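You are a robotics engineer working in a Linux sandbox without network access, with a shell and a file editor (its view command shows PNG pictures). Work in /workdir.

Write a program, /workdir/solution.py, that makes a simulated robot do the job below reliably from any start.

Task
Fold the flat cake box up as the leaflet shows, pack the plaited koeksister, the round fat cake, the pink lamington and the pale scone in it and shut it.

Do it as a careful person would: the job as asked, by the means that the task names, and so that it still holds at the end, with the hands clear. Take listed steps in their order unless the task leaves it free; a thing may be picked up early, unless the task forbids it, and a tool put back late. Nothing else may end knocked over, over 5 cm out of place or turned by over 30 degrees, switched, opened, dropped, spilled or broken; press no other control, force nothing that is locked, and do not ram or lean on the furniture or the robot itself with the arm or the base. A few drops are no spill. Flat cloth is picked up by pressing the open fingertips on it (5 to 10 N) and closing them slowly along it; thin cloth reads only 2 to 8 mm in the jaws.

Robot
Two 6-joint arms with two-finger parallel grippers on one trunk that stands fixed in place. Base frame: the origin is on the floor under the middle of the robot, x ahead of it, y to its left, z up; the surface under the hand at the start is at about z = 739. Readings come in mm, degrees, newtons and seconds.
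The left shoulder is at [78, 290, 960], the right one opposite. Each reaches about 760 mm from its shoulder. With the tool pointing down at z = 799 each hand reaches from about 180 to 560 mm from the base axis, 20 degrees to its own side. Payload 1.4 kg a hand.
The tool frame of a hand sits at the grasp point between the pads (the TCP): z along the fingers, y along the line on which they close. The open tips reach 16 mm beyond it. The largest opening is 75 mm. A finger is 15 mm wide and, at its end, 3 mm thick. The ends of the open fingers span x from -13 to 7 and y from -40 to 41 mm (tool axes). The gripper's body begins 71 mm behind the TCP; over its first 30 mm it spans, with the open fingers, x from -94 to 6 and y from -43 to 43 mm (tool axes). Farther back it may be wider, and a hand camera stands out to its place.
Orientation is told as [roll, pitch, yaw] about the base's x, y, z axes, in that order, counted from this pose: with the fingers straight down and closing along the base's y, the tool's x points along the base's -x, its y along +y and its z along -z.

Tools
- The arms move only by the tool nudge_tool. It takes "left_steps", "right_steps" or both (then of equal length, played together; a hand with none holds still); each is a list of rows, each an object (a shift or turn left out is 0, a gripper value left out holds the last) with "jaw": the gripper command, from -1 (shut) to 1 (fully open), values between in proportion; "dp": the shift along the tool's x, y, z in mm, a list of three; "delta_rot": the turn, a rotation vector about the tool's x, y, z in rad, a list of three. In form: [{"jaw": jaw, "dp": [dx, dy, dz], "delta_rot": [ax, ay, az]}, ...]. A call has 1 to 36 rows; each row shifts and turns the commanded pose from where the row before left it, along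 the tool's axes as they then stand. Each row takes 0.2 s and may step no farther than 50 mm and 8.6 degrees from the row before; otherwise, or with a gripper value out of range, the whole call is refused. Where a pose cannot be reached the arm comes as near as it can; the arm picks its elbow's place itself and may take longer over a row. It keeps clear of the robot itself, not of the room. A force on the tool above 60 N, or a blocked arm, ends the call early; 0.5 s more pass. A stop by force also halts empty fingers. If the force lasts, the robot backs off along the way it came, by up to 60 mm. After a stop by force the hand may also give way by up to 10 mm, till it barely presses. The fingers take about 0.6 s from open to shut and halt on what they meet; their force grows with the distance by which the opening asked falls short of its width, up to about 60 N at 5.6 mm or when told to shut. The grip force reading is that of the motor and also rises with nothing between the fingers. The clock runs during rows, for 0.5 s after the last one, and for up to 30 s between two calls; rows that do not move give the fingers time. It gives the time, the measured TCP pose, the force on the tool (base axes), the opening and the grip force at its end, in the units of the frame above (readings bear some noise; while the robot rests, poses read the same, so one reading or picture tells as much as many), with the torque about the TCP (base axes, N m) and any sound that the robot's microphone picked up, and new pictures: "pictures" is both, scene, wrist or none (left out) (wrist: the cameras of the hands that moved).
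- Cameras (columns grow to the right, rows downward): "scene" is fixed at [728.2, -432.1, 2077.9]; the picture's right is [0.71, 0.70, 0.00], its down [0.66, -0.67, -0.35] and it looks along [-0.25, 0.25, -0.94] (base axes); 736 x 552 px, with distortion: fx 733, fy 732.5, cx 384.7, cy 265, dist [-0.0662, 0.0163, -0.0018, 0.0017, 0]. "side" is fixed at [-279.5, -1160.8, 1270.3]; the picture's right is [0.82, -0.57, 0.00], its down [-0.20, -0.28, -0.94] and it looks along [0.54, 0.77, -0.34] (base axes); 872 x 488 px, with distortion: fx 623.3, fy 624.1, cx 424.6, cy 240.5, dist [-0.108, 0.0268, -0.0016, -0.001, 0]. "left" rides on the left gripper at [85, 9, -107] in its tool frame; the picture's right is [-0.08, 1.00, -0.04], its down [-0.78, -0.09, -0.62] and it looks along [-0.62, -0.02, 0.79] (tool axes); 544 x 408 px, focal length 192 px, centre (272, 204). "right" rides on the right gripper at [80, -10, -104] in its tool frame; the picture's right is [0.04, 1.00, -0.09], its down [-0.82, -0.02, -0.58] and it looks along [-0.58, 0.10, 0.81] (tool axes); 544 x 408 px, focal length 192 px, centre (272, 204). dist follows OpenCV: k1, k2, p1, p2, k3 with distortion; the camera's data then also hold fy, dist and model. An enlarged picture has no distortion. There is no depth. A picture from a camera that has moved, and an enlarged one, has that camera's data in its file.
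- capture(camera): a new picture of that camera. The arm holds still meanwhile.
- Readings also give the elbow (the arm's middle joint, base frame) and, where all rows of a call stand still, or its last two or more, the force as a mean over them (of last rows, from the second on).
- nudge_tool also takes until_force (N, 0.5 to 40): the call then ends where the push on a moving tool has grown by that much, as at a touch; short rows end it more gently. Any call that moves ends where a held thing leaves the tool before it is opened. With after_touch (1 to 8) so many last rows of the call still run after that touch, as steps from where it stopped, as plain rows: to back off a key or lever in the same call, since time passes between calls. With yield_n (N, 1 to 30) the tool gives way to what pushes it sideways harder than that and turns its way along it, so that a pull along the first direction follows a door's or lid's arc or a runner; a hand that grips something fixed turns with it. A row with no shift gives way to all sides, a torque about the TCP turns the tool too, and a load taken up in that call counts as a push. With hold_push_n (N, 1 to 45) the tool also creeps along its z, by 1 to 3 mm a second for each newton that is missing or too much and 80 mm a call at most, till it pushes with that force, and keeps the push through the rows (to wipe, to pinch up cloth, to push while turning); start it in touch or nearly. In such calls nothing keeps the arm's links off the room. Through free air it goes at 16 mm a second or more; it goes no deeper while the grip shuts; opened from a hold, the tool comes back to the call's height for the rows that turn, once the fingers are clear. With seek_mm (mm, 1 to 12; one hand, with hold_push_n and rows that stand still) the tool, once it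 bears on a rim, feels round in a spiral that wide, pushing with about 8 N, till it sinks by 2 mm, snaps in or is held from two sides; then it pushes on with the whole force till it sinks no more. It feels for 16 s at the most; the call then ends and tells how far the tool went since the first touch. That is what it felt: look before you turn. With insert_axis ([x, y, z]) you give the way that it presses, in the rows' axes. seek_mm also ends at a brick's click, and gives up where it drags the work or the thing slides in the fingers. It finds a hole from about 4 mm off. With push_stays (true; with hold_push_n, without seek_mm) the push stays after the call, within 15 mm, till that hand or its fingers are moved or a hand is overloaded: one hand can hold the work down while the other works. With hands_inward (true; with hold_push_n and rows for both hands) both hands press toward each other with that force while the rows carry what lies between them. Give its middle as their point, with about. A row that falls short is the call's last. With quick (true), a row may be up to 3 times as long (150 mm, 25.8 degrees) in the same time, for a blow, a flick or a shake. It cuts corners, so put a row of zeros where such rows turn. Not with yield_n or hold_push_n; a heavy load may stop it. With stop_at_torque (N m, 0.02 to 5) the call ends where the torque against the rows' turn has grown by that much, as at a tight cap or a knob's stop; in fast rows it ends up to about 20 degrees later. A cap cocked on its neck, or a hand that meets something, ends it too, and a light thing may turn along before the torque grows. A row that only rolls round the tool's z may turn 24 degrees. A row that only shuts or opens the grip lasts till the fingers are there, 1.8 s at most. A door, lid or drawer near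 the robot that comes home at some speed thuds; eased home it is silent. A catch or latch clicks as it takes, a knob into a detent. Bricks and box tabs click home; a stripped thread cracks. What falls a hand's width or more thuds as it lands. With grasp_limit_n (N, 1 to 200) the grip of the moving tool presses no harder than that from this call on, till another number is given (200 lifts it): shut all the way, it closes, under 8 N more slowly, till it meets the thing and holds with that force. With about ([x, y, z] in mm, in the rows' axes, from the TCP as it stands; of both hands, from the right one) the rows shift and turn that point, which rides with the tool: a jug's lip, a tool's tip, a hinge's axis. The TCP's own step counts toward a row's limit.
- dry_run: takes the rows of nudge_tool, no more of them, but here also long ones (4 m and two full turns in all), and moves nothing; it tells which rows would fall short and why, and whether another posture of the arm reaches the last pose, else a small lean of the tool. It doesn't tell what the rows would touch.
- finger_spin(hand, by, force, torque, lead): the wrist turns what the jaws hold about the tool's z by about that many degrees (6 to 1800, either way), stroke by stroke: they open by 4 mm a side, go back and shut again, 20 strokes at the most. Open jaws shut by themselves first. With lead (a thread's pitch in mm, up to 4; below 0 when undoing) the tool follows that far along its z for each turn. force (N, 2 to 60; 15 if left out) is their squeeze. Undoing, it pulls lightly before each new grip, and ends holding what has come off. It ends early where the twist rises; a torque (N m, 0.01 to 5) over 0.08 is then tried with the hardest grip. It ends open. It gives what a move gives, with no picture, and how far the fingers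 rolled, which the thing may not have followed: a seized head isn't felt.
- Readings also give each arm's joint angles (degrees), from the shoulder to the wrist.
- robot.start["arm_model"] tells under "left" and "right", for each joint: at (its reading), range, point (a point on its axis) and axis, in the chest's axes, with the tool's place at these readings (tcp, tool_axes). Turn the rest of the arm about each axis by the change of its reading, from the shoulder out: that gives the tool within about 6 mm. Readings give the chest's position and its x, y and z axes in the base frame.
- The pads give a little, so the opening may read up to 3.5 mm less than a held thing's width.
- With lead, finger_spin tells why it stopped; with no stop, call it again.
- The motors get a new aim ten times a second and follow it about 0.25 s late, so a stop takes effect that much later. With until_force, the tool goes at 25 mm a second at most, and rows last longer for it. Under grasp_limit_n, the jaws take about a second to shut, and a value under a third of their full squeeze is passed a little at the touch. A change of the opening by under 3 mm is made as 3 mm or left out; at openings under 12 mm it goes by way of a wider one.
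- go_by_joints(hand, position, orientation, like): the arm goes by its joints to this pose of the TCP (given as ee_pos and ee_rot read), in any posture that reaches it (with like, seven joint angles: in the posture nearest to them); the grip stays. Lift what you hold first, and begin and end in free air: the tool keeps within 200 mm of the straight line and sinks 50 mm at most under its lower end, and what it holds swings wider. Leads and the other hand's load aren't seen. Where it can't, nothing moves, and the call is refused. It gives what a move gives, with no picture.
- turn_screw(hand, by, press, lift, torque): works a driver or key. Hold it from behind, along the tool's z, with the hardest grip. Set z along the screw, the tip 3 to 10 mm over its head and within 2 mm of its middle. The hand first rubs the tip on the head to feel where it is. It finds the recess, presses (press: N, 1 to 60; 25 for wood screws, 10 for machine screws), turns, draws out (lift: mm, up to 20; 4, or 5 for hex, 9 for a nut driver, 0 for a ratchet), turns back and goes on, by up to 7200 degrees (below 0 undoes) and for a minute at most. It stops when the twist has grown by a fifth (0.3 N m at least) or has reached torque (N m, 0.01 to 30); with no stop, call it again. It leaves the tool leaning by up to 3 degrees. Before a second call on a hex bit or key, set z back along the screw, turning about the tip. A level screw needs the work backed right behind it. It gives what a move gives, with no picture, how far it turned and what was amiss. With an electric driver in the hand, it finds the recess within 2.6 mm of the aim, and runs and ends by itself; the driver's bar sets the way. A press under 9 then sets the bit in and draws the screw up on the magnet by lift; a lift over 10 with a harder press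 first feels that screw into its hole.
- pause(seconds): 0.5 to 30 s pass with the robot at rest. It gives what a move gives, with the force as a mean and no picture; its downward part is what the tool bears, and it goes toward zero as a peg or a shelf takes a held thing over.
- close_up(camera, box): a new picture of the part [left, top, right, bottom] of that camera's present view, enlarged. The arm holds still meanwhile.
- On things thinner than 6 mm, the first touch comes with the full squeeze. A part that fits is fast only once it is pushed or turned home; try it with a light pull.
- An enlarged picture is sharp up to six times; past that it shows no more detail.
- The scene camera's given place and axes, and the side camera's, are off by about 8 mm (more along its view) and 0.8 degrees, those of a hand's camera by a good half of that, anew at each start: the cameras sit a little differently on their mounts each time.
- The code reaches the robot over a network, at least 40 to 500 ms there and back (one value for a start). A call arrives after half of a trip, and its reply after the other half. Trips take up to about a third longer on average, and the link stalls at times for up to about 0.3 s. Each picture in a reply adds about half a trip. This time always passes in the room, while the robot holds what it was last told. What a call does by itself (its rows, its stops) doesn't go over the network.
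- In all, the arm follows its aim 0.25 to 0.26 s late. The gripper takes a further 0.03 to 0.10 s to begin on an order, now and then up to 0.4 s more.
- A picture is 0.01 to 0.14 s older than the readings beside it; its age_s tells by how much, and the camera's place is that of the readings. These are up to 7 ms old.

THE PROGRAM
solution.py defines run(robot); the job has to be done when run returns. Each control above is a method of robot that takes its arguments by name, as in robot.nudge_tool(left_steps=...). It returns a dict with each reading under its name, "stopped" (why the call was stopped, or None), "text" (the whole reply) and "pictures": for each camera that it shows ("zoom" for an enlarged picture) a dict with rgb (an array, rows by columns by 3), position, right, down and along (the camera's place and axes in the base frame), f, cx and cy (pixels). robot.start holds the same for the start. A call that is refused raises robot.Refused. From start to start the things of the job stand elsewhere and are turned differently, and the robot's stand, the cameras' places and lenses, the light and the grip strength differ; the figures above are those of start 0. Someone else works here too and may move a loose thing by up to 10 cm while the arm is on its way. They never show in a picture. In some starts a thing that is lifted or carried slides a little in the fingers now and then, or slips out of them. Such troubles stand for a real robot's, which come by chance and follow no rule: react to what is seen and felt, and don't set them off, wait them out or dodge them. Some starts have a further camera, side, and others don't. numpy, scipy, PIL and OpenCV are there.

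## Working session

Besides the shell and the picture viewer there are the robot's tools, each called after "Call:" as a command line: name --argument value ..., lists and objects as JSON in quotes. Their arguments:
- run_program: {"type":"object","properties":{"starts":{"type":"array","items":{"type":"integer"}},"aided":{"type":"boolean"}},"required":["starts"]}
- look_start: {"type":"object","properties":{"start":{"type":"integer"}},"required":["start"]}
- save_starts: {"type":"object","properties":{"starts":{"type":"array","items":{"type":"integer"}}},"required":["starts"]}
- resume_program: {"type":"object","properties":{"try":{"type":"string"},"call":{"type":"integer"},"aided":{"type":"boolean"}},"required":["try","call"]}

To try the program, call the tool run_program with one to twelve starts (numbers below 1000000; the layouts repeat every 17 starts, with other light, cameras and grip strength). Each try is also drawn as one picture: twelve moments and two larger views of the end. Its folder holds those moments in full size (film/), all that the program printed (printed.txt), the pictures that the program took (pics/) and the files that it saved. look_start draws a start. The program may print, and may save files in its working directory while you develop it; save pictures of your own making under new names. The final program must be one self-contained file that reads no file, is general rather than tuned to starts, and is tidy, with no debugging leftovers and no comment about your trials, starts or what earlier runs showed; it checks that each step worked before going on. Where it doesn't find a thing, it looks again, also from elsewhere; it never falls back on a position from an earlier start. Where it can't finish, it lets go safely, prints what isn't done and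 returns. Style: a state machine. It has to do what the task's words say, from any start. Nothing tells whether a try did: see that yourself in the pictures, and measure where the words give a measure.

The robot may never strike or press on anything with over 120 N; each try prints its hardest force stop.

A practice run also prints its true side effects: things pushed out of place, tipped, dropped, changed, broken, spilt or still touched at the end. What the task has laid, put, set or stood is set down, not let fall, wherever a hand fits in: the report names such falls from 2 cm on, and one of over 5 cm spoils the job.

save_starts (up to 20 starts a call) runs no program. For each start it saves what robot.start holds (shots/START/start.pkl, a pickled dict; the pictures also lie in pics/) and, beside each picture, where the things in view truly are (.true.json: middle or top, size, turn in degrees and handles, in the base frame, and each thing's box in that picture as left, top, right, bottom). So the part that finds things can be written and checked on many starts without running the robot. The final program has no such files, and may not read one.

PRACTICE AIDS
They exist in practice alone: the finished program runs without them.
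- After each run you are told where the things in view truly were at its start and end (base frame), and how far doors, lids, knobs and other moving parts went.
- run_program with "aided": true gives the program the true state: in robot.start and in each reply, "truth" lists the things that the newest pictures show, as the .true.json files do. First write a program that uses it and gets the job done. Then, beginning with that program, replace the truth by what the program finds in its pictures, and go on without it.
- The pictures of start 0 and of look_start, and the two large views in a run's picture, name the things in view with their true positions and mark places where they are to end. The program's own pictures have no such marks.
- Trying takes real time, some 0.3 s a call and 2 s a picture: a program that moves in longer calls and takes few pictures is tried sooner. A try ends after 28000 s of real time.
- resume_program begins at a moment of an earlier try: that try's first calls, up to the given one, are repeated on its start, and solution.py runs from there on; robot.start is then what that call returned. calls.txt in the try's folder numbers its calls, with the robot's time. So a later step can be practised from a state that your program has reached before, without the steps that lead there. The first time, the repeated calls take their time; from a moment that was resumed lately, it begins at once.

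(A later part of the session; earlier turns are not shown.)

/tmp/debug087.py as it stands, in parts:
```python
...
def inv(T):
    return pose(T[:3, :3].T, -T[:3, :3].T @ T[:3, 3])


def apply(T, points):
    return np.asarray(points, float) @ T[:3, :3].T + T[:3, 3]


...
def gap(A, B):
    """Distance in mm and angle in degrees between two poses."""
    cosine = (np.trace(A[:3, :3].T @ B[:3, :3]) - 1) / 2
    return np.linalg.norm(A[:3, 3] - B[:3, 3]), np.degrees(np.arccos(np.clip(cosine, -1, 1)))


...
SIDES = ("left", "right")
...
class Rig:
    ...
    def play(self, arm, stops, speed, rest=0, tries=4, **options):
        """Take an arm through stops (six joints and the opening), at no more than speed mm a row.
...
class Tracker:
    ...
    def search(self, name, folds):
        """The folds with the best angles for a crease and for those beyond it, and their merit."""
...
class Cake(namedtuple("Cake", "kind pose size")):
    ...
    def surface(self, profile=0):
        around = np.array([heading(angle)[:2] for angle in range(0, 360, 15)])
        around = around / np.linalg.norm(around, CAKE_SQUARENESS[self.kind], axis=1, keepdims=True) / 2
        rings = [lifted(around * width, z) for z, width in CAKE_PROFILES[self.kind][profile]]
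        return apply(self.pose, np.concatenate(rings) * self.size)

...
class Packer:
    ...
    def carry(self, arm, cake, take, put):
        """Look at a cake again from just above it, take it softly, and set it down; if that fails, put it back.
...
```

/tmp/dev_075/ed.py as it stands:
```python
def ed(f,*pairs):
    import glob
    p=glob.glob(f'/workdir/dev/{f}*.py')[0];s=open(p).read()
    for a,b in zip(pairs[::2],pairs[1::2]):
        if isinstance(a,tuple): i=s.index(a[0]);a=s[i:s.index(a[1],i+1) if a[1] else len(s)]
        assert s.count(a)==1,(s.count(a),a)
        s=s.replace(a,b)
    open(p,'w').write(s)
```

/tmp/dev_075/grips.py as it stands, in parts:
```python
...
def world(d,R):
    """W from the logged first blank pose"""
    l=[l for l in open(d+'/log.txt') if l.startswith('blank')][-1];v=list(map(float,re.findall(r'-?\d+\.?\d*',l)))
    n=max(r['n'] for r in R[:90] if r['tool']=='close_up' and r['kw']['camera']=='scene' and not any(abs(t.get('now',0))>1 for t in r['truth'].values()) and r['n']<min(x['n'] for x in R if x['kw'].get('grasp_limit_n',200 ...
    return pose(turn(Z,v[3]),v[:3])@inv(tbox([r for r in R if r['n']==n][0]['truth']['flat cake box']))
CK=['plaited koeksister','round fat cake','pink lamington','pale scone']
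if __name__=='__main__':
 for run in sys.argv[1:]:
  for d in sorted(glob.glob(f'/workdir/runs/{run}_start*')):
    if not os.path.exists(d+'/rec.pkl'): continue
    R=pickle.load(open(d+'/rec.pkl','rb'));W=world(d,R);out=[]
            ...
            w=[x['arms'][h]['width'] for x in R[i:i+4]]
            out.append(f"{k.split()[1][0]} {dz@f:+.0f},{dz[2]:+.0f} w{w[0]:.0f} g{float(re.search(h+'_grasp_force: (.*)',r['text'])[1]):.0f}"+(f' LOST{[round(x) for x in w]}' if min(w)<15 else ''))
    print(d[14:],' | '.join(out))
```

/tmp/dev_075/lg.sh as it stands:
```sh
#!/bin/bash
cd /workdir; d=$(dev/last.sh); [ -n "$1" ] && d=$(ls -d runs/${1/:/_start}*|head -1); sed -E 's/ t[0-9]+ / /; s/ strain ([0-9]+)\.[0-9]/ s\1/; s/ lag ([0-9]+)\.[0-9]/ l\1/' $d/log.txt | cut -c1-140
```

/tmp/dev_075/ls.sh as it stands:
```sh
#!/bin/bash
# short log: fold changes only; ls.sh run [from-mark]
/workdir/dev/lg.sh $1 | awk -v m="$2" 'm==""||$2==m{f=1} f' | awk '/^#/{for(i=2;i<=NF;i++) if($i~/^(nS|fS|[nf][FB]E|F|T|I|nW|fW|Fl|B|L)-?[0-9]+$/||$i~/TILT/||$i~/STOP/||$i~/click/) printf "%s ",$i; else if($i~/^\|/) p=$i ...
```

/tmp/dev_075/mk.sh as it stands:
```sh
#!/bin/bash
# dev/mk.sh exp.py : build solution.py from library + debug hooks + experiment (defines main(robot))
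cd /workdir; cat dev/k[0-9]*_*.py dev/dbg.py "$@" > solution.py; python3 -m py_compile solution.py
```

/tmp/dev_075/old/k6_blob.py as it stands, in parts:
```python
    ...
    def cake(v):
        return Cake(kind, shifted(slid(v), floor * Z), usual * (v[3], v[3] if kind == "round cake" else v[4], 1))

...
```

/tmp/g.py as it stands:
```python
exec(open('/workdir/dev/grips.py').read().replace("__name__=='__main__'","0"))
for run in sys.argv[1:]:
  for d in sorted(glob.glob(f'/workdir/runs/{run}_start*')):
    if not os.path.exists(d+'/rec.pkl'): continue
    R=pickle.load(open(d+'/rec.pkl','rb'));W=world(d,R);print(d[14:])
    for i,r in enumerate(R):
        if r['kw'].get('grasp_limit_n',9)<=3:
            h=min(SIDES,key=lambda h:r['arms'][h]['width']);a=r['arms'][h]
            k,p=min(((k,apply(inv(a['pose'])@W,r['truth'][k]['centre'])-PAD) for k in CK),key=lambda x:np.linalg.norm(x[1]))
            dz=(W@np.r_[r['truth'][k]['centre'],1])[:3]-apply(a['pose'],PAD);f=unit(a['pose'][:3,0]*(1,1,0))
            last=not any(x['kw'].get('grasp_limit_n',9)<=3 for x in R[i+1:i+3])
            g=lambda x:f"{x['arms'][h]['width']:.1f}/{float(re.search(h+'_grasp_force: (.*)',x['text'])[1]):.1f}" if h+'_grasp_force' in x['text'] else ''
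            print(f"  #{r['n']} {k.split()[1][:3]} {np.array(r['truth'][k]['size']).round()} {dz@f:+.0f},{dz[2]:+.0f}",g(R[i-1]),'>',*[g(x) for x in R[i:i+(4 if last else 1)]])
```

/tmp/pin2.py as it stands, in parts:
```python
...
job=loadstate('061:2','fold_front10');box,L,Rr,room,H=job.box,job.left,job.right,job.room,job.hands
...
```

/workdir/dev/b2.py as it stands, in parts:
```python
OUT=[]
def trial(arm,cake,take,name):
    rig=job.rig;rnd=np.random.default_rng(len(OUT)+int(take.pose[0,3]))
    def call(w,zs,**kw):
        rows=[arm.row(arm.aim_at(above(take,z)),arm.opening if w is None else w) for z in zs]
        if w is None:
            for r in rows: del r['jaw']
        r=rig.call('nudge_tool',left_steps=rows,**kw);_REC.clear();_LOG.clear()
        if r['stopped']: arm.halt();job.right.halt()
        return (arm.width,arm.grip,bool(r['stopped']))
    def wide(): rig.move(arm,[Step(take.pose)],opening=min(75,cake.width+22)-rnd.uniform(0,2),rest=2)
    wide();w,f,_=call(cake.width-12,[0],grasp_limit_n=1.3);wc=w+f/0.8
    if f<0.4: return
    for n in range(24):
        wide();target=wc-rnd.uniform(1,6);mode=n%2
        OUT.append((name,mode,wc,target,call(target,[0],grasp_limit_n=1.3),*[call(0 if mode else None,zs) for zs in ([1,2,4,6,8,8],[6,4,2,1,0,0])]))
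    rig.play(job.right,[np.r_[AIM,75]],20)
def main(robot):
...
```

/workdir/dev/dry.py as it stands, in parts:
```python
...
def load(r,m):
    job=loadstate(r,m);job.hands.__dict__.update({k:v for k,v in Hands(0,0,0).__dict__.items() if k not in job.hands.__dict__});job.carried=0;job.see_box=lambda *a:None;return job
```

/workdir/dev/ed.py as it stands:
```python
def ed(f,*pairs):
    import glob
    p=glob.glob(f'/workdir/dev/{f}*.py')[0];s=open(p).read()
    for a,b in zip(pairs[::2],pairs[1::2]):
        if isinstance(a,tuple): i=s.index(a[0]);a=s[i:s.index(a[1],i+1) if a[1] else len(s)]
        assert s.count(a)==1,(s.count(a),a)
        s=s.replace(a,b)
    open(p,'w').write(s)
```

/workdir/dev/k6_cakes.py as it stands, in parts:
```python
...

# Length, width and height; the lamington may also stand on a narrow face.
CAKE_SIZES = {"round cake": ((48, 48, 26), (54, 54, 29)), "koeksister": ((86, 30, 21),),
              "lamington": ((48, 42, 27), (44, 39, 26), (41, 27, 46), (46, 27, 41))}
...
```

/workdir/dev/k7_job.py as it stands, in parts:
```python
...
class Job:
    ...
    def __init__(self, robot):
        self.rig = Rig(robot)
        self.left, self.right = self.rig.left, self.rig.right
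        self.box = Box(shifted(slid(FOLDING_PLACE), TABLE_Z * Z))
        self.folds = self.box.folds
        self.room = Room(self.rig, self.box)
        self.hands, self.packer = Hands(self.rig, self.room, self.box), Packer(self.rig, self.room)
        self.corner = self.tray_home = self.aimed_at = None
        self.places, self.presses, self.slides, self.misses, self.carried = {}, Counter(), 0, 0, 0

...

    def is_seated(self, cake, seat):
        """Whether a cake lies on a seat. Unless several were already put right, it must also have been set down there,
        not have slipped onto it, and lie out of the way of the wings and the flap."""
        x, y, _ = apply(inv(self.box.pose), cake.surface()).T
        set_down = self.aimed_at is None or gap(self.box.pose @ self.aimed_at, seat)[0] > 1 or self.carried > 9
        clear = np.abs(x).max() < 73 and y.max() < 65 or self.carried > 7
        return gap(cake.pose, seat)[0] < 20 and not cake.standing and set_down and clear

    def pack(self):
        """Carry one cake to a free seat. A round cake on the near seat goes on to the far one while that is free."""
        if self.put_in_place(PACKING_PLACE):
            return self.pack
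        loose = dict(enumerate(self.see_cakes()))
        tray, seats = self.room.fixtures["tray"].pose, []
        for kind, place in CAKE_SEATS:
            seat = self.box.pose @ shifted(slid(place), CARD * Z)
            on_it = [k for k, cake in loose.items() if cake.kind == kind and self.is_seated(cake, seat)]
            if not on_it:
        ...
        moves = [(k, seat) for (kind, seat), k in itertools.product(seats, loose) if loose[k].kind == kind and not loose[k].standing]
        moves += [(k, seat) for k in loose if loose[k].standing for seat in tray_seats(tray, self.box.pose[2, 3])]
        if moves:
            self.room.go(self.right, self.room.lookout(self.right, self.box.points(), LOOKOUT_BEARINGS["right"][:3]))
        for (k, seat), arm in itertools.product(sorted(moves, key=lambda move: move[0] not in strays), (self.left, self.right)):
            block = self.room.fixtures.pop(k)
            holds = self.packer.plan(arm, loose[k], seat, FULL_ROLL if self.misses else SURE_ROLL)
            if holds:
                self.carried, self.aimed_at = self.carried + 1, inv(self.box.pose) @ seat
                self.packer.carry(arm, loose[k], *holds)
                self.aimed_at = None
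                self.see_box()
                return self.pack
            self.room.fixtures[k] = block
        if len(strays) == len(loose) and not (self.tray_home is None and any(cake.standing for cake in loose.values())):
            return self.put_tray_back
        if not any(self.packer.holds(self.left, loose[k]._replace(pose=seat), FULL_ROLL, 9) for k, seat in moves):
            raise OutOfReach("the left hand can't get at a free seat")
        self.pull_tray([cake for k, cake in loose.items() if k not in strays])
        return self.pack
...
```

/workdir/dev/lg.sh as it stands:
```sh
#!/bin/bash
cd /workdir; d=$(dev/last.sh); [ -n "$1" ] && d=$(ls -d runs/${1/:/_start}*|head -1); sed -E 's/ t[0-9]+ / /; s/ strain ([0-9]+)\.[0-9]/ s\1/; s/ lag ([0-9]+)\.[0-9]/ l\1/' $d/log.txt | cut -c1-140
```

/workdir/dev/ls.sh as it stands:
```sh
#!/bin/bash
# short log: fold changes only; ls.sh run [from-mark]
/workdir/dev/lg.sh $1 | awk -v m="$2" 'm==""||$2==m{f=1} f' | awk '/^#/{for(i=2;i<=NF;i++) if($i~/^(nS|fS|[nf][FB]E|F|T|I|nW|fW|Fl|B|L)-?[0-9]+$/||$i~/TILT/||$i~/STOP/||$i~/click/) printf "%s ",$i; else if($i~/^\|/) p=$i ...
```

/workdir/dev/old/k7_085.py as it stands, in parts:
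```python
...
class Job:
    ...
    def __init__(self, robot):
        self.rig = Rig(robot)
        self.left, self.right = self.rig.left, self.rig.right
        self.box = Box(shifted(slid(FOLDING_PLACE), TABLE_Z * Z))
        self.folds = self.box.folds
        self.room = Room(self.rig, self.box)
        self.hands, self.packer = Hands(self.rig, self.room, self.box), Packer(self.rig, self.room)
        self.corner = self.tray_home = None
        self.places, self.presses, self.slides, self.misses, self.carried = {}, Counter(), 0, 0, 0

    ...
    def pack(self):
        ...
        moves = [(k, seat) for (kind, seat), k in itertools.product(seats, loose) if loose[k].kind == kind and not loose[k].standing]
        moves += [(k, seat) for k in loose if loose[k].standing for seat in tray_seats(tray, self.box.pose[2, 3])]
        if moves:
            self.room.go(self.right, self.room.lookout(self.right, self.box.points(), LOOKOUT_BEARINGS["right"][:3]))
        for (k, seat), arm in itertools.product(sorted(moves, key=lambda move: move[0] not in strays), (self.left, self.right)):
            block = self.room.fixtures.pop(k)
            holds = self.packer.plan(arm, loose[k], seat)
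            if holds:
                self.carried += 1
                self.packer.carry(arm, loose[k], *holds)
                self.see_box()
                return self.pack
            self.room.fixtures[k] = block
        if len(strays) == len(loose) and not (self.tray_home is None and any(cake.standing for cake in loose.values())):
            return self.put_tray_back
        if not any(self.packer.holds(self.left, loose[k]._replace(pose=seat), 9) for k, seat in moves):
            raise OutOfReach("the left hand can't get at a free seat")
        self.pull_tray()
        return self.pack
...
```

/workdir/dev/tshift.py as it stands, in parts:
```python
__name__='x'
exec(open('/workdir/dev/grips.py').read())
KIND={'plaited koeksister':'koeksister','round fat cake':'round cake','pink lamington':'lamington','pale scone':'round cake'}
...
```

```bash
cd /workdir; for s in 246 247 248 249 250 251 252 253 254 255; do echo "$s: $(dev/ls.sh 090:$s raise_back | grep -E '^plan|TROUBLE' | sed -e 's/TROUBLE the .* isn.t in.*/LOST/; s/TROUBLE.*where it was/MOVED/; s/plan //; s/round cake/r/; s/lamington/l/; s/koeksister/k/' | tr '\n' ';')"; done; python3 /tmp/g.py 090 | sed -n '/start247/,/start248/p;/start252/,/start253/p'
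```

```text
246: r 3 4 47.3;LOST;r 2 4 47.7;r 12 10 46.8;l 11 7 52.9;LOST;l 3 7 52.0;k 0 0 0.0;k 0 0 0.0;k 1 15 47.4;
247: r 12 5 45.4;r 12 9 55.7;LOST;r 6 9 45.3;l 12 10 55.3;k 8 15 57.5;LOST;k 9 15 54.4;
248: r 8 5 54.0;r 12 11 55.5;MOVED;r 12 11 55.5;LOST;r 6 11 45.7;l 12 9 54.0;k 0 0 0.0;k 0 0 0.0;k 6 15 54.8;LOST;k 8 15 47.5;
249: r 9 4 46.9;r 12 11 54.5;LOST;r 5 11 36.8;l 12 9 56.5;k 12 14 57.5;MOVED;k 12 14 57.5;LOST;k 9 14 51.4;
250: r 0 0 0.0;r 0 0 0.0;r 0 0 0.0;r 0 0 0.0;r 0 0 0.0;r 0 0 0.0;r 0 0 0.0;r 0 0 0.0;l 0 0 0.0;l 0 0 0.0;k 1 15 48.2;LOST;k 9 15 57.5;r 0 0 0.0;r 0 0 0.0;r 0 0 0.0;r 0 0 0.0;r 0 0 0.0;r 0 0 0.0;r 0 0 0.0;r 0 0 0.0;l 0 0 0.0;l 0 0 0.0;r 12 1 44.4;STOP:stopped LOST;r 12 1 44.0;LOST;r 0 0 0.0;r 12 17 46.8;r 6 10 50.1;l 12 8 52.7;
251: r 12 7 57.1;r 12 11 56.6;LOST;r 6 11 43.9;l 12 12 57.9;k 12 15 58.0;LOST;k 9 15 56.7;
252: r 11 7 51.7;r 12 15 58.6;l 12 13 55.9;LOST;l 7 14 52.1;k 4 15 54.5;LOST;k 9 15 57.5;[14.0] [14.0] B34 B51 L2 B66 L6 B79 L7 B90 L16 L27 L35 L42 L50 L58 L64 <q0.44 5s POSE[1.2 2.9 0.1] ERR:nW=91(98) ERR:Fl=61(55) ERR:fBE=98(90) ERR:fW=72(99)> [14.0] Fl67 B88 L67 B85 L72 Fl65 nBE91 L73 nBE90 L75 Fl64 B86 L81 L83 L85 Fl59 L82 Fl68 B87 L81 Fl64 TROUBLE something holds the right hand back;
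253: r 12 5 55.1;MOVED;r 12 5 55.1;r 12 11 56.5;l 12 9 55.6;LOST;l 5 9 54.0;k 12 14 58.0;LOST;k 8 14 58.0;
254: r 12 5 49.2;r 12 11 56.5;MOVED;r 12 12 56.5;l 12 11 56.5;LOST;l 6 11 51.9;k 12 15 57.5;LOST;k 9 15 54.4;
255: r 12 4 49.7;r 12 10 57.1;LOST;r 6 10 51.0;l 12 7 53.9;k 12 15 57.5;LOST;k 8 15 55.6;
090_start247
  #490 fat [49. 49. 27.] -3,-3 75.1/0.0 > 45.4/0.8 45.4/1.0 45.4/1.0 45.4/0.9
  #507 sco [53. 53. 26.] -1,+2 75.1/0.0 > 47.5/1.8 47.5/1.7 47.5/2.6 60.5/0.1
  #526 sco [53. 53. 26.] -2,-2 74.3/0.1 > 47.3/2.6 47.3/2.5 47.3/2.5 47.3/2.6
  #543 lam [46. 40. 27.] -1,+3 67.0/0.1 > 41.6/1.8 41.6/2.8 41.6/2.5 41.6/2.2
  #560 koe [89. 31. 22.] -6,+1 50.0/0.1 > 27.7/3.2 27.7/2.9 27.7/3.4 40.7/0.1
  #579 koe [89. 31. 22.] -1,+1 50.0/0.1 > 27.0/4.1 27.0/4.4 27.0/4.1 27.0/4.2
090_start248
090_start252
  #572 sco [49. 49. 25.] -5,-2 75.0/0.0 > 44.4/1.6 44.4/1.0 44.6/1.7 44.4/1.4
  #589 fat [51. 51. 29.] +1,-4 70.6/0.3 > 44.2/1.4 44.2/2.1 44.2/2.1 44.2/1.8
  #606 lam [44. 38. 29.] -2,+3 67.0/0.1 > 42.4/2.7 42.4/3.4 42.4/2.4 55.6/0.0
  #625 lam [44. 38. 29.] +3,+2 65.0/0.2 > 37.4/0.9 27.4/18.1 27.6/5.0 27.8/5.6
  #642 koe [86. 30. 20.] -7,-2 49.8/0.1 > 28.4/2.3 28.0/1.3 28.0/1.1 41.2/0.1
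  #661 koe [86. 30. 20.] -2,-1 50.0/0.1 > 28.4/1.1 19.2/18.5 20.4/5.5 20.6/4.9
090_start253
```

```bash
cd /workdir; cat > /tmp/r.py <<'E'
exec(open('/workdir/dev/grips.py').read().replace("__name__=='__main__'","0"))
from collections import defaultdict
S=defaultdict(list)
for run in sys.argv[1:]:
  for d in sorted(glob.glob(f'/workdir/runs/{run}_start*')):
    if not os.path.exists(d+'/rec.pkl'): continue
    try: R=pickle.load(open(d+'/rec.pkl','rb'))
    except Exception: continue
    for i,r in enumerate(R):
        L=r['kw'].get('grasp_limit_n',9)
        if L<=3:
            h=min(SIDES,key=lambda h:r['arms'][h]['width'])
            g=lambda x:(x['arms'][h]['width'],float(re.search(h+'_grasp_force: (.*)',x['text'])[1]))
            last=not any(x['kw'].get('grasp_limit_n',9)<=3 for x in R[i+1:i+3])
            G=[g(x) for x in R[i:i+(4 if last else 1)] if h+'_grasp_force' in x['text']]
            if G[0][0]<18: continue
            re_=[(j,G[j-1],G[j]) for j in range(1,len(G)) if 1.5<G[j-1][0]-G[j][0]<14 and G[j][1]>0.5 and G[j][0]>15]
            S[L].append((G[0][1],last,re_,d[14:17]+':'+d[23:]))
for L,v in S.items():
    F=np.array([x[0] for x in v]);print('L',L,len(v),np.percentile(F,[0,5,10,25,50,75,90,97,100]))
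    for lo,hi in ((0,.75),(.75,1.05),(1.05,1.35),(1.35,1.65),(1.65,2.05),(2.05,2.6),(2.6,99)):
        w=[x for x in v if lo<=x[0]<hi and x[1]]
        print('  ',lo,len(w),*[f"[{x[3]} {x[0]} c{j} {a[1]}>{a[0]-b[0]:.0f}mm/{b[1]}]" for x in w for j,a,b in x[2]])
E
python3 /tmp/r.py 074 075 076 082 085 086 087 090; ls runs/087_start237
```

```text
L 3.0 112 [1.5  1.96 2.21 2.6  3.2  4.2  5.4  6.47 7.4 ]
   0 0
   0.75 0
   1.05 0
   1.35 3
   1.65 4 [075:55555 1.7 c3 2.2>4mm/5.9]
   2.05 18
   2.6 87 [075:109 2.9 c3 2.7>4mm/2.8]
L 1.5 50 [ 0.4   0.8   0.99  1.4   2.1   3.08  3.73  5.32 16.  ]
   0 0
   0.75 0
   1.05 2
   1.35 5
   1.65 7
   2.05 9
   2.6 19
L 1.3 201 [0.3 0.7 0.9 1.4 2.1 3.1 4.1 4.8 7. ]
   0 1 [087:242 0.3 c1 0.3>5mm/3.3]
   0.75 20 [086:232 0.8 c1 0.8>3mm/3.9] [087:236 1.0 c1 1.0>5mm/3.3] [087:242 1.0 c1 1.0>4mm/2.5] [090:246 0.8 c1 0.8>4mm/2.8] [090:250 1.0 c1 1.0>4mm/3.7] [090:252 0.9 c1 0.9>10mm/18.1]
   1.05 15 [087:241 1.2 c1 1.2>3mm/5.6] [090:252 1.1 c1 1.1>9mm/18.5] [090:253 1.1 c1 1.1>4mm/3.2]
   1.35 18 [087:236 1.4 c3 1.1>4mm/13.5] [087:242 1.6 c2 2.8>4mm/3.3]
   1.65 32 [085:228 1.7 c1 1.7>11mm/2.4]
   2.05 34
   2.6 70 [086:210 3.3 c1 3.3>2mm/5.3] [086:231 4.2 c1 4.2>2mm/4.8]
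calls.txt
film
film.png
log.txt
marks.pkl
pics
printed.txt
rec.pkl
solution.py
```

```bash
cd /workdir; cat > /tmp/e2.py <<'E'
exec(open('dev/ed.py').read())
ed('k7','''        self.corner = self.tray_home = self.aimed_at = None
''','''        self.corner = self.tray_home = None
''',
 ('    def is_seated','    def pack'),
 '''    def is_seated(self, cake, seat):
        """Whether a cake lies on a seat; unless several were already put right, also out of the way of the wings and the flap."""
        x, y, _ = apply(inv(self.box.pose), cake.surface()).T
        return gap(cake.pose, seat)[0] < 20 and not cake.standing and (np.abs(x).max() < 73 and y.max() < 65 or self.carried > 6)

''',
 '''                self.carried, self.aimed_at = self.carried + 1, inv(self.box.pose) @ seat
                self.packer.carry(arm, loose[k], *holds)
                self.aimed_at = None
''','''                self.carried += 1
                self.packer.carry(arm, loose[k], *holds)
''')
s=open('dev/b2.py').read()
i,j=s.index("    wide();w,f,_="),s.index("    rig.play(job.right")
s=s[:i]+'''    for n in range(45):
        wide();mode=n%3
        first=call(0,[0.01*k for k in range(16)] if mode==0 else [0],grasp_limit_n=(1.3,2,1.5)[mode]);kw={'grasp_limit_n':1} if mode else {}
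        if first[0]<12: break
        OUT.append((name,mode,first,*[call(0,zs,**kw) for zs in ([1,2,3,4,5,7,12,14,14,14],[12,9,6,4,2,1,0,0])]))
'''+s[j:]
s=s.replace("cake.width+22)-rnd.uniform(0,2)","cake.width+21.5)-rnd.uniform(0,3)")
open('dev/b3.py','w').write(s)
E
python3 /tmp/e2.py; dev/mk.sh dev/b3.py; for s in 250 251 253; do echo "== $s"; dev/lg.sh 090:$s | grep -B6 -A3 "STOP:stopped in row [0-9]* (right hand): the force" | cut -c1-150 | head -12; done; dev/lg.sh 090:246 | grep -B8 "TROUBLE the right arm" | cut -c1-150
```

```text
== 250
stance near side 11.5 [-86.5   0.    0. ] [10. -0.  0.]
#80 r[-101 1 51] F[-1 0 3] w75
#81 r[-105 2 -1] F[3 0 22] w74
#82 r[-100 2 -1] F[3 0 20] w57 g6 nS35
#83 r[-88 3 0] F[2 -1 20] w32 g4 nS67
#84 r[-79 3 1] F[-2 0 23] w17 g8 nS84
#85 r[-86 3 16] F[3 -2 4] w3 g23 |473,-166 y21 nS125 nBE-1 fBE1 STOP:stopped in row 12 (right hand): the force on the tool passed
#86 r[-80 0 7] F[-4 1 0] w2 g22
#87 l[-102 370 201] F[-1 -1 0] w75
TROUBLE stopped in row 12 (right hand): the force on the tool passed its limit at 61 N (the readings are from after the stop); the commanded
== 251
see q0.53 6s
== fold_sides7 132 cpu 43.8 282
stance far side 14.0 [86.5  0.   0. ] [-10.   0.   0.]
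#133 r[108 3 36] F[10 0 -1] w75
#134 r[105 2 3] F[-2 0 21] w74
#135 r[106 2 3] F[-4 0 20] w61 g13 |415,-238 y1
#136 r[112 7 17] F[1 0 1] w53 |410,-238 y1 STOP:stopped in row 18 (right hand): the force on the tool passed
#137 r[112 3 12] F[-1 0 -1] w53
#138 l[-154 386 268] F[0 0 0] w75
TROUBLE stopped in row 18 (right hand): the force on the tool passed its limit at 60 N (the readings are from after the stop); the commanded
== 253
== fold_sides5 108 cpu 27.7 273
stance far side 14.0 [86.5  0.   0. ] [-10.   0.   0.]
#109 r[108 3 22] F[-5 0 2] w75
#110 r[107 3 3] F[-8 -1 22] w74
#111 r[107 3 2] F[-1 -1 21] w62 g11 |420,-239 y-1
#112 r[101 4 21] F[6 -2 21] w56 g9 |419,-239 y-1 fS48
#113 r[123 5 34] F[1 0 2] w44 |409,-240 y0 fS20 STOP:stopped in row 1 (right hand): the force on the tool passed
#114 r[111 1 20] F[-2 1 -2] w28
#115 l[-160 389 182] F[-1 0 0] w75
TROUBLE stopped in row 1 (right hand): the force on the tool passed its limit at 60 N (the readings are from after the stop); the commanded 
#82 r[-216 -115 193] F[-2 -4 -3] w75
see q0.52 5s
== fold_sides3 85 cpu 20.7 272
stance near side 7.5 [-86.5  -0.    0. ] [-8.7  0.  -5. ]
#86 r[-98 3 56] F[-4 -2 1] w75
#87 r[-99 2 2] F[3 -1 22] w74
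#88 r[-91 0 1] F[0 -1 24] w59 g5 |556,-305 y-28 nS46
#89 r[-76 1 1] F[2 0 22] w25 g8 |553,-304 y-29 nS85
TROUBLE the right arm can't reach [ 505. -276.  755.]
```

Call:
run_program --starts '[252,238,236,9,242]' --aided true

```text
start 252: the program ran to its end; ended at 1060 s after 413 calls; force stops 0; side effects: cake koeksister broken; cake fat broken; picture: runs/091_start252/film.png
truly, at the start (base frame, mm): flat cake box middle [435.0, -64.0, 751.0], turned -167.0 degrees; plaited koeksister middle [632.0, 373.0, 763.0], turned -33.0 degrees; flat cake box inside top [435.0, -66.0, 752.0], turned -167.0 degrees; round fat cake middle [468.0, 205.0, 767.0], turned 146.0 degrees; pink lamington middle [521.0, 248.0, 767.0], turned 125.0 degrees; pale scone middle [574.0, 318.0, 766.0], turned -100.0 degrees; flat cake box right front ear middle [302.0, 16.0, 751.0], turned to -0.0 degrees (shut 90.0, open 0.0); flat cake box right side middle [326.0, -89.0, 751.0], turned to 0.0 degrees (shut 90.0, open 0.0); flat cake box front wall middle [412.0, 40.0, 751.0], turned to -0.0 degrees (shut 90.0, open 0.0); flat cake box wall top middle [405.0, 68.0, 751.0], turned to -0.0 degrees (shut 90.0, open 0.0); flat cake box inner wall middle [399.0, 96.0, 751.0], turned to -0.0 degrees (shut 90.0, open 0.0); flat cake box right back ear middle [349.0, -193.0, 751.0], turned to 0.0 degrees (shut 90.0, open 0.0); enamel cake tray middle [552.0, 284.0, 755.0], turned 134.0 degrees; flat cake box back wall middle [458.0, -169.0, 751.0], turned to -0.0 degrees (shut 90.0, open 0.0); flat cake box left front ear middle [521.0, 65.0, 751.0], turned to -0.0 degrees (shut 90.0, open 0.0); flat cake box left side middle [544.0, -40.0, 751.0], turned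 to 0.0 degrees (shut 90.0, open 0.0)
truly, at the end (base frame, mm): flat cake box middle [431.0, -71.0, 751.0], turned -166.0 degrees; plaited koeksister middle [670.0, 365.0, 763.0], turned -16.0 degrees; flat cake box inside top [431.0, -73.0, 752.0], turned -166.0 degrees; round fat cake middle [564.0, 210.0, 765.0], turned 136.0 degrees; pink lamington middle [611.0, 249.0, 767.0], turned 151.0 degrees; pale scone middle [603.0, 325.0, 766.0], turned -113.0 degrees; enamel cake tray middle [631.0, 309.0, 755.0], turned 135.0 degrees; flat cake box left front ear middle [515.0, 59.0, 751.0], turned to 0.0 degrees (shut 90.0, open 0.0); flat cake box inner wall middle [392.0, 89.0, 751.0], turned to -0.0 degrees (shut 90.0, open 0.0); flat cake box wall top middle [399.0, 61.0, 751.0], turned to -0.0 degrees (shut 90.0, open 0.0); flat cake box front wall middle [406.0, 33.0, 751.0], turned to 0.0 degrees (shut 90.0, open 0.0); flat cake box right back ear middle [347.0, -202.0, 751.0], turned to 0.0 degrees (shut 90.0, open 0.0); flat cake box right side middle [322.0, -98.0, 751.0], turned to -0.0 degrees (shut 90.0, open 0.0); flat cake box left side middle [540.0, -45.0, 751.0], turned to 0.0 degrees (shut 90.0, open 0.0); flat cake box right lid wing middle [382.0, -302.0, 751.0], turned to 0.0 degrees (shut 90.0, open 0.0); flat cake box right front ear middle [297.0, 7.0, 751.0], turned to 0.0 degrees (shut 90.0, open 0.0)
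truly, parts that move: flat cake box right front ear turns from 90 (shut) to 0 (open) degrees: -0 at the start, -0 to -0 on the way, 0 at the end; flat cake box right side turns from 90 (shut) to 0 (open) degrees: 0 at the start, 0 to 0 on the way, -0 at the end; flat cake box front wall turns from 90 (shut) to 0 (open) degrees: -0 at the start, -0 to -0 on the way, 0 at the end; flat cake box wall top turns from 90 (shut) to 0 (open) degrees: -0 at the start, -0 to -0 on the way, -0 at the end; flat cake box inner wall turns from 90 (shut) to 0 (open) degrees: -0 at the start, -0 to -0 on the way, -0 at the end; flat cake box right back ear turns from 90 (shut) to 0 (open) degrees: 0 at the start, 0 to 0 on the way, 0 at the end; flat cake box back wall turns from 90 (shut) to 0 (open) degrees: -0 at the start, -0 to -0 on the way, -0 at the end; flat cake box left front ear turns from 90 (shut) to 0 (open) degrees: -0 at the start, -0 to -0 on the way, 0 at the end

start 238: the program ran to its end; ended at 1135 s after 414 calls; force stops 0; side effects: cake koeksister broken; cake scone broken; picture: runs/091_start238/film.png
truly, at the start (base frame, mm): flat cake box middle [359.0, -237.0, 740.0], turned 178.0 degrees; plaited koeksister middle [391.0, 74.0, 753.0], turned -19.0 degrees; flat cake box inside top [359.0, -239.0, 742.0], turned 178.0 degrees; round fat cake middle [437.0, 127.0, 758.0], turned -175.0 degrees; pink lamington middle [520.0, 161.0, 758.0], turned -27.0 degrees; pale scone middle [551.0, 233.0, 756.0], turned 106.0 degrees; enamel cake tray middle [485.0, 144.0, 745.0], turned -49.0 degrees; flat cake box right front ear middle [250.0, -126.0, 740.0], turned to -0.0 degrees (shut 90.0, open 0.0); flat cake box inner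 wall middle [364.0, -72.0, 740.0], turned to -0.0 degrees (shut 90.0, open 0.0); flat cake box wall top middle [363.0, -101.0, 740.0], turned to -0.0 degrees (shut 90.0, open 0.0); flat cake box front wall middle [362.0, -130.0, 740.0], turned to -0.0 degrees (shut 90.0, open 0.0); flat cake box right side middle [247.0, -234.0, 740.0], turned to 0.0 degrees (shut 90.0, open 0.0); flat cake box left front ear middle [474.0, -133.0, 740.0], turned to -0.0 degrees (shut 90.0, open 0.0); flat cake box right back ear middle [244.0, -340.0, 740.0], turned to 0.0 degrees (shut 90.0, open 0.0); flat cake box left side middle [471.0, -240.0, 740.0], turned to 0.0 degrees (shut 90.0, open 0.0); flat cake box back wall middle [356.0, -344.0, 740.0], turned to -0.0 degrees (shut 90.0, open 0.0)
truly, at the end (base frame, mm): flat cake box middle [359.0, -237.0, 740.0], turned 178.0 degrees; plaited koeksister middle [436.0, 63.0, 753.0], turned -8.0 degrees; flat cake box inside top [359.0, -239.0, 742.0], turned 178.0 degrees; round fat cake middle [509.0, 122.0, 758.0], turned -167.0 degrees; pink lamington middle [550.0, 155.0, 767.0], turned -5.0 degrees; pale scone middle [542.0, 223.0, 756.0], turned 98.0 degrees; enamel cake tray middle [485.0, 122.0, 745.0], turned -48.0 degrees; flat cake box right side middle [247.0, -234.0, 740.0], turned to 0.0 degrees (shut 90.0, open 0.0); flat cake box inner wall middle [364.0, -72.0, 740.0], turned to -0.0 degrees (shut 90.0, open 0.0); flat cake box right front ear middle [250.0, -126.0, 740.0], turned to -0.0 degrees (shut 90.0, open 0.0); flat cake box right back ear middle [244.0, -340.0, 740.0], turned to 0.0 degrees (shut 90.0, open 0.0); flat cake box wall top middle [363.0, -101.0, 740.0], turned to -0.0 degrees (shut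 90.0, open 0.0); flat cake box front wall middle [362.0, -130.0, 740.0], turned to -0.0 degrees (shut 90.0, open 0.0); flat cake box back wall middle [356.0, -344.0, 740.0], turned to -0.0 degrees (shut 90.0, open 0.0); flat cake box left front ear middle [474.0, -133.0, 740.0], turned to -0.0 degrees (shut 90.0, open 0.0); flat cake box right lid wing middle [251.0, -446.0, 740.0], turned to 0.0 degrees (shut 90.0, open 0.0)
truly, parts that move: flat cake box right front ear turns from 90 (shut) to 0 (open) degrees: -0 at the start, -0 to -0 on the way, -0 at the end; flat cake box inner wall turns from 90 (shut) to 0 (open) degrees: -0 at the start, -0 to -0 on the way, -0 at the end; flat cake box wall top turns from 90 (shut) to 0 (open) degrees: -0 at the start, -0 to -0 on the way, -0 at the end; flat cake box front wall turns from 90 (shut) to 0 (open) degrees: -0 at the start, -0 to -0 on the way, -0 at the end; flat cake box right side turns from 90 (shut) to 0 (open) degrees: 0 at the start, 0 to 0 on the way, 0 at the end; flat cake box left front ear turns from 90 (shut) to 0 (open) degrees: -0 at the start, -0 to -0 on the way, -0 at the end; flat cake box right back ear turns from 90 (shut) to 0 (open) degrees: 0 at the start, 0 to 0 on the way, 0 at the end; flat cake box left side turns from 90 (shut) to 0 (open) degrees: 0 at the start, 0 to 0 on the way, 0 at the end

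start 236: the program ran to its end; ended at 1911 s after 750 calls; force stops 0; side effects: the hand isn't clear of cake lamington; picture: runs/091_start236/film.png
truly, at the start (base frame, mm): flat cake box middle [467.0, -192.0, 750.0], turned 144.0 degrees; plaited koeksister middle [426.0, 120.0, 762.0], turned -31.0 degrees; flat cake box inside top [466.0, -194.0, 751.0], turned 144.0 degrees; round fat cake middle [422.0, 192.0, 766.0], turned 60.0 degrees; pink lamington middle [424.0, 260.0, 766.0], turned 8.0 degrees; pale scone middle [386.0, 328.0, 765.0], turned -100.0 degrees; flat cake box right side middle [376.0, -126.0, 750.0], turned to 0.0 degrees (shut 90.0, open 0.0); enamel cake tray middle [409.0, 232.0, 754.0], turned 3.0 degrees; flat cake box right back ear middle [313.0, -212.0, 750.0], turned to 0.0 degrees (shut 90.0, open 0.0); flat cake box right front ear middle [440.0, -39.0, 750.0], turned to -0.0 degrees (shut 90.0, open 0.0); flat cake box back wall middle [403.0, -279.0, 750.0], turned to -0.0 degrees (shut 90.0, open 0.0); flat cake box front wall middle [530.0, -106.0, 750.0], turned to -0.0 degrees (shut 90.0, open 0.0); flat cake box right lid wing middle [259.0, -304.0, 750.0], turned to 0.0 degrees (shut 90.0, open 0.0); flat cake box wall top middle [547.0, -82.0, 750.0], turned to -0.0 degrees (shut 90.0, open 0.0); flat cake box inner wall middle [564.0, -59.0, 750.0], turned to -0.0 degrees (shut 90.0, open 0.0); flat cake box lid middle [343.0, -361.0, 750.0], turned to 0.0 degrees (shut 90.0, open 0.0)
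truly, at the end (base frame, mm): flat cake box middle [467.0, -192.0, 750.0], turned 144.0 degrees; plaited koeksister middle [399.0, 143.0, 762.0], turned -30.0 degrees; flat cake box inside top [466.0, -194.0, 751.0], turned 144.0 degrees; round fat cake middle [428.0, 185.0, 766.0], turned 66.0 degrees; pink lamington middle [425.0, 278.0, 766.0], turned 10.0 degrees; pale scone middle [384.0, 335.0, 765.0], turned -95.0 degrees; enamel cake tray middle [412.0, 232.0, 754.0], turned 3.0 degrees; flat cake box right lid wing middle [259.0, -304.0, 750.0], turned to 0.0 degrees (shut 90.0, open 0.0); flat cake box lid middle [343.0, -361.0, 750.0], turned to 0.0 degrees (shut 90.0, open 0.0); flat cake box right back ear middle [313.0, -212.0, 750.0], turned to 0.0 degrees (shut 90.0, open 0.0); flat cake box back wall middle [403.0, -279.0, 750.0], turned to -0.0 degrees (shut 90.0, open 0.0); flat cake box lid flap middle [286.0, -440.0, 750.0], turned to 0.0 degrees (shut 90.0, open 0.0); flat cake box left lid wing middle [423.0, -424.0, 750.0], turned to 0.0 degrees (shut 90.0, open 0.0); flat cake box right side middle [376.0, -126.0, 750.0], turned to 0.0 degrees (shut 90.0, open 0.0); flat cake box left back ear middle [494.0, -345.0, 750.0], turned to 0.0 degrees (shut 90.0, open 0.0); flat cake box right front ear middle [440.0, -39.0, 750.0], turned to -0.0 degrees (shut 90.0, open 0.0)
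truly, parts that move: flat cake box right side turns from 90 (shut) to 0 (open) degrees: 0 at the start, 0 to 0 on the way, 0 at the end; flat cake box right back ear turns from 90 (shut) to 0 (open) degrees: 0 at the start, 0 to 0 on the way, 0 at the end; flat cake box right front ear turns from 90 (shut) to 0 (open) degrees: -0 at the start, -0 to -0 on the way, -0 at the end; flat cake box back wall turns from 90 (shut) to 0 (open) degrees: -0 at the start, -0 to -0 on the way, -0 at the end; flat cake box front wall turns from 90 (shut) to 0 (open) degrees: -0 at the start, -0 to -0 on the way, -0 at the end; flat cake box right lid wing turns from 90 (shut) to 0 (open) degrees: 0 at the start, 0 to 0 on the way, 0 at the end; flat cake box wall top turns from 90 (shut) to 0 (open) degrees: -0 at the start, -0 to -0 on the way, -0 at the end; flat cake box inner wall turns from 90 (shut) to 0 (open) degrees: -0 at the start, -0 to -0 on the way, -0 at the end

start 9: the program ran to its end; ended at 685 s after 290 calls; force stops 0; side effects: none; picture: runs/091_start9/film.png
truly, at the start (base frame, mm): flat cake box middle [323.0, -163.0, 738.0], turned 175.0 degrees; plaited koeksister middle [558.0, 93.0, 752.0], turned 124.0 degrees; flat cake box inside top [323.0, -165.0, 740.0], turned 175.0 degrees; round fat cake middle [331.0, 75.0, 754.0], turned -180.0 degrees; pink lamington middle [393.0, 84.0, 755.0], turned 104.0 degrees; pale scone middle [469.0, 88.0, 754.0], turned 149.0 degrees; flat cake box left side middle [434.0, -174.0, 738.0], turned to 0.0 degrees (shut 90.0, open 0.0); flat cake box front wall middle [333.0, -56.0, 738.0], turned to -0.0 degrees (shut 90.0, open 0.0); flat cake box back wall middle [313.0,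 -270.0, 738.0], turned to -0.0 degrees (shut 90.0, open 0.0); flat cake box left front ear middle [444.0, -67.0, 738.0], turned to -0.0 degrees (shut 90.0, open 0.0); flat cake box left back ear middle [424.0, -280.0, 738.0], turned to 0.0 degrees (shut 90.0, open 0.0); flat cake box wall top middle [336.0, -28.0, 738.0], turned to -0.0 degrees (shut 90.0, open 0.0); flat cake box right side middle [211.0, -153.0, 738.0], turned to 0.0 degrees (shut 90.0, open 0.0); flat cake box inner wall middle [338.0, 1.0, 738.0], turned to -0.0 degrees (shut 90.0, open 0.0); flat cake box right front ear middle [221.0, -46.0, 738.0], turned to -0.0 degrees (shut 90.0, open 0.0); flat cake box right back ear middle [201.0, -259.0, 738.0], turned to 0.0 degrees (shut 90.0, open 0.0)
truly, at the end (base frame, mm): flat cake box middle [326.0, -226.0, 738.0], turned 177.0 degrees; plaited koeksister middle [577.0, 59.0, 752.0], turned 117.0 degrees; flat cake box inside top [326.0, -227.0, 740.0], turned 177.0 degrees; round fat cake middle [301.0, 52.0, 754.0], turned -162.0 degrees; pink lamington middle [381.0, 21.0, 754.0], turned 117.0 degrees; pale scone middle [460.0, 27.0, 754.0], turned 147.0 degrees; enamel cake tray middle [442.0, 43.0, 743.0], turned 94.0 degrees; flat cake box inner wall middle [334.0, -61.0, 738.0], turned to -0.0 degrees (shut 90.0, open 0.0); flat cake box wall top middle [333.0, -89.0, 738.0], turned to 0.0 degrees (shut 90.0, open 0.0); flat cake box front wall middle [331.0, -118.0, 738.0], turned to -0.0 degrees (shut 90.0, open 0.0); flat cake box left front ear middle [443.0, -123.0, 738.0], turned to 0.0 degrees (shut 90.0, open 0.0); flat cake box right front ear middle [220.0, -113.0, 738.0], turned to 0.0 degrees (shut 90.0, open 0.0); flat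 cake box back wall middle [321.0, -333.0, 738.0], turned to 0.0 degrees (shut 90.0, open 0.0); flat cake box right back ear middle [210.0, -327.0, 738.0], turned to 0.0 degrees (shut 90.0, open 0.0); flat cake box right side middle [214.0, -220.0, 738.0], turned to 0.0 degrees (shut 90.0, open 0.0); flat cake box lid middle [317.0, -435.0, 738.0], turned to -0.0 degrees (shut 90.0, open 0.0)
truly, parts that move: flat cake box left side turns from 90 (shut) to 0 (open) degrees: 0 at the start, 0 to 0 on the way, 0 at the end; flat cake box front wall turns from 90 (shut) to 0 (open) degrees: -0 at the start, -0 to -0 on the way, -0 at the end; flat cake box back wall turns from 90 (shut) to 0 (open) degrees: -0 at the start, -0 to -0 on the way, 0 at the end; flat cake box left front ear turns from 90 (shut) to 0 (open) degrees: -0 at the start, -0 to -0 on the way, 0 at the end; flat cake box left back ear turns from 90 (shut) to 0 (open) degrees: 0 at the start, 0 to 0 on the way, 0 at the end; flat cake box wall top turns from 90 (shut) to 0 (open) degrees: -0 at the start, -0 to -0 on the way, 0 at the end; flat cake box right side turns from 90 (shut) to 0 (open) degrees: 0 at the start, 0 to 0 on the way, 0 at the end; flat cake box inner wall turns from 90 (shut) to 0 (open) degrees: -0 at the start, -0 to -0 on the way, -0 at the end

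start 242: the program ran to its end; ended at 1144 s after 438 calls; force stops 0; side effects: cake scone broken; picture: runs/091_start242/film.png
truly, at the start (base frame, mm): flat cake box middle [428.0, -132.0, 735.0], turned -179.0 degrees; plaited koeksister middle [394.0, 350.0, 748.0], turned -134.0 degrees; flat cake box inside top [428.0, -134.0, 737.0], turned -179.0 degrees; round fat cake middle [446.0, 316.0, 752.0], turned 173.0 degrees; pink lamington middle [529.0, 281.0, 751.0], turned 37.0 degrees; pale scone middle [607.0, 281.0, 752.0], turned 91.0 degrees; flat cake box right front ear middle [314.0, -28.0, 735.0], turned to -0.0 degrees (shut 90.0, open 0.0); flat cake box right side middle [316.0, -135.0, 735.0], turned to 0.0 degrees (shut 90.0, open 0.0); flat cake box wall top middle [425.0, 4.0, 735.0], turned to -0.0 degrees (shut 90.0, open 0.0); flat cake box front wall middle [425.0, -25.0, 735.0], turned to -0.0 degrees (shut 90.0, open 0.0); flat cake box inner wall middle [424.0, 32.0, 735.0], turned to -0.0 degrees (shut 90.0, open 0.0); enamel cake tray middle [509.0, 306.0, 740.0], turned -106.0 degrees; flat cake box right back ear middle [319.0, -242.0, 735.0], turned to 0.0 degrees (shut 90.0, open 0.0); flat cake box left front ear middle [537.0, -22.0, 735.0], turned to -0.0 degrees (shut 90.0, open 0.0); flat cake box back wall middle [431.0, -239.0, 735.0], turned to -0.0 degrees (shut 90.0, open 0.0); flat cake box left side middle [540.0, -129.0, 735.0], turned to 0.0 degrees (shut 90.0, open 0.0)
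truly, at the end (base frame, mm): flat cake box middle [428.0, -132.0, 735.0], turned -179.0 degrees; plaited koeksister middle [461.0, 349.0, 748.0], turned -169.0 degrees; flat cake box inside top [428.0, -134.0, 737.0], turned -179.0 degrees; round fat cake middle [520.0, 316.0, 752.0], turned 176.0 degrees; pink lamington middle [497.0, 267.0, 751.0], turned 16.0 degrees; pale scone middle [662.0, 263.0, 752.0], turned 84.0 degrees; enamel cake tray middle [568.0, 275.0, 740.0], turned -110.0 degrees; flat cake box inner wall middle [424.0, 32.0, 735.0], turned to -0.0 degrees (shut 90.0, open 0.0); flat cake box wall top middle [425.0, 4.0, 735.0], turned to -0.0 degrees (shut 90.0, open 0.0); flat cake box right lid wing middle [332.0, -347.0, 735.0], turned to 0.0 degrees (shut 90.0, open 0.0); flat cake box right back ear middle [319.0, -242.0, 735.0], turned to 0.0 degrees (shut 90.0, open 0.0); flat cake box front wall middle [425.0, -25.0, 735.0], turned to -0.0 degrees (shut 90.0, open 0.0); flat cake box left front ear middle [537.0, -22.0, 735.0], turned to -0.0 degrees (shut 90.0, open 0.0); flat cake box right front ear middle [314.0, -28.0, 735.0], turned to -0.0 degrees (shut 90.0, open 0.0); flat cake box lid middle [434.0, -341.0, 735.0], turned to 0.0 degrees (shut 90.0, open 0.0); flat cake box lid flap middle [436.0, -439.0, 735.0], turned to 0.0 degrees (shut 90.0, open 0.0)
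truly, parts that move: flat cake box right front ear turns from 90 (shut) to 0 (open) degrees: -0 at the start, -0 to -0 on the way, -0 at the end; flat cake box right side turns from 90 (shut) to 0 (open) degrees: 0 at the start, 0 to 0 on the way, 0 at the end; flat cake box wall top turns from 90 (shut) to 0 (open) degrees: -0 at the start, -0 to -0 on the way, -0 at the end; flat cake box front wall turns from 90 (shut) to 0 (open) degrees: -0 at the start, -0 to -0 on the way, -0 at the end; flat cake box inner wall turns from 90 (shut) to 0 (open) degrees: -0 at the start, -0 to -0 on the way, -0 at the end; flat cake box right back ear turns from 90 (shut) to 0 (open) degrees: 0 at the start, 0 to 0 on the way, 0 at the end; flat cake box left front ear turns from 90 (shut) to 0 (open) degrees: -0 at the start, -0 to -0 on the way, -0 at the end; flat cake box back wall turns from 90 (shut) to 0 (open) degrees: -0 at the start, -0 to -0 on the way, -0 at the end
```

```bash
cd /workdir; cat > /tmp/q3.py <<'E'
import pickle,glob,numpy as np,collections,sys
A=collections.defaultdict(list)
for f in sorted(glob.glob('runs/%s*/grips.pkl'%sys.argv[1])):
    O=pickle.load(open(f,'rb'));S=collections.defaultdict(list)
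    for o in O: S[o[0][0].split()[1][:3]].append(o[1:])
    for k,v in S.items():
        ws=[min(x[0] for x in r) for m,*r in v];ev=[]
        for n,(m,*r) in enumerate(v):
            ref=np.median(ws[max(0,n-6):n] or ws[:5]);big=ws[n]<ref-4.5 or max(x[1] for x in r[1:])>6.5
            if len(ev)<1: A[m].append((r[0][1],r[1][1],r[0][0]-r[1][0]>1.5,r[1][0]-r[2][0]>1.5,big,ref-ws[n]))
            if big: ev.append(f"#{n} m{m} ref{ref:.0f} "+' '.join(f"{w:.0f}/{F:.1f}{'!'*s}" for w,F,s in r))
        print(f[14:17],k,len(v),*ev[:2],sep=' | ')
for m,v in sorted(A.items()):
    v=np.array(v,float);print(m,len(v),'F0',np.percentile(v[:,0],[5,25,50,90]),'F1',np.percentile(v[:,1],[5,25,50,90]),'restep',v[:,2:5].sum(0),'sq',np.percentile(v[:,5],[50,90,97]).round(1))
E
python3 /tmp/q3.py 091
```

```text
236 | fat | 41 | #40 m1 ref48 48/1.6 33/0.3! 20/2.8
236 | sco | 45
236 | koe | 45 | #22 m1 ref28 28/4.8 28/5.2 27/7.2
236 | lam | 45 | #4 m1 ref44 44/3.4 39/2.9 42/6.6 | #7 m1 ref44 44/8.3 42/7.8 42/5.7
238 | sco | 45 | #8 m2 ref43 42/17.3 32/9.6 32/6.1 | #9 m0 ref43 33/4.0 33/4.0 33/3.7
238 | koe | 45 | #31 m1 ref29 38/1.4 26/2.3 23/5.7 | #32 m2 ref29 28/1.1 23/5.5 23/5.3
238 | fat | 2 | #0 m0 ref0 22/4.8 0/45.7 0/46.1
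242 | sco | 45 | #38 m2 ref42 44/9.8 34/9.9 32/6.6 | #39 m0 ref42 37/1.2 36/0.7 36/1.6
242 | koe | 8 | #6 m0 ref26 29/1.0 0/42.9! 0/43.2 | #7 m0 ref26 20/1.1 0/0.1 0/0.1
242 | lam | 45
252 | sco | 45 | #20 m2 ref44 41/8.5 37/5.8 37/4.9 | #39 m0 ref41 35/2.8 35/0.8 35/1.3
252 | fat | 1
252 | koe | 45 | #34 m1 ref26 27/0.8 23/15.0 22/5.2
9/g | sco | 45
9/g | fat | 15 | #14 m2 ref43 41/0.5 35/4.0 35/3.8
0 125 F0 [0.7  1.2  2.   3.76] F1 [0.9  1.5  2.2  4.06] restep [26. 10.  2.] sq [-0.1  2.1  3.4]
1 122 F0 [1.   1.7  2.55 6.69] F1 [1.1 1.8 2.6 4.7] restep [24.  3.  5.] sq [0.6 2.3 4.2]
2 117 F0 [0.5  1.2  2.1  8.04] F1 [0.9  1.7  2.3  4.16] restep [37.  5.  4.] sq [0.1 2.4 5.6]
```

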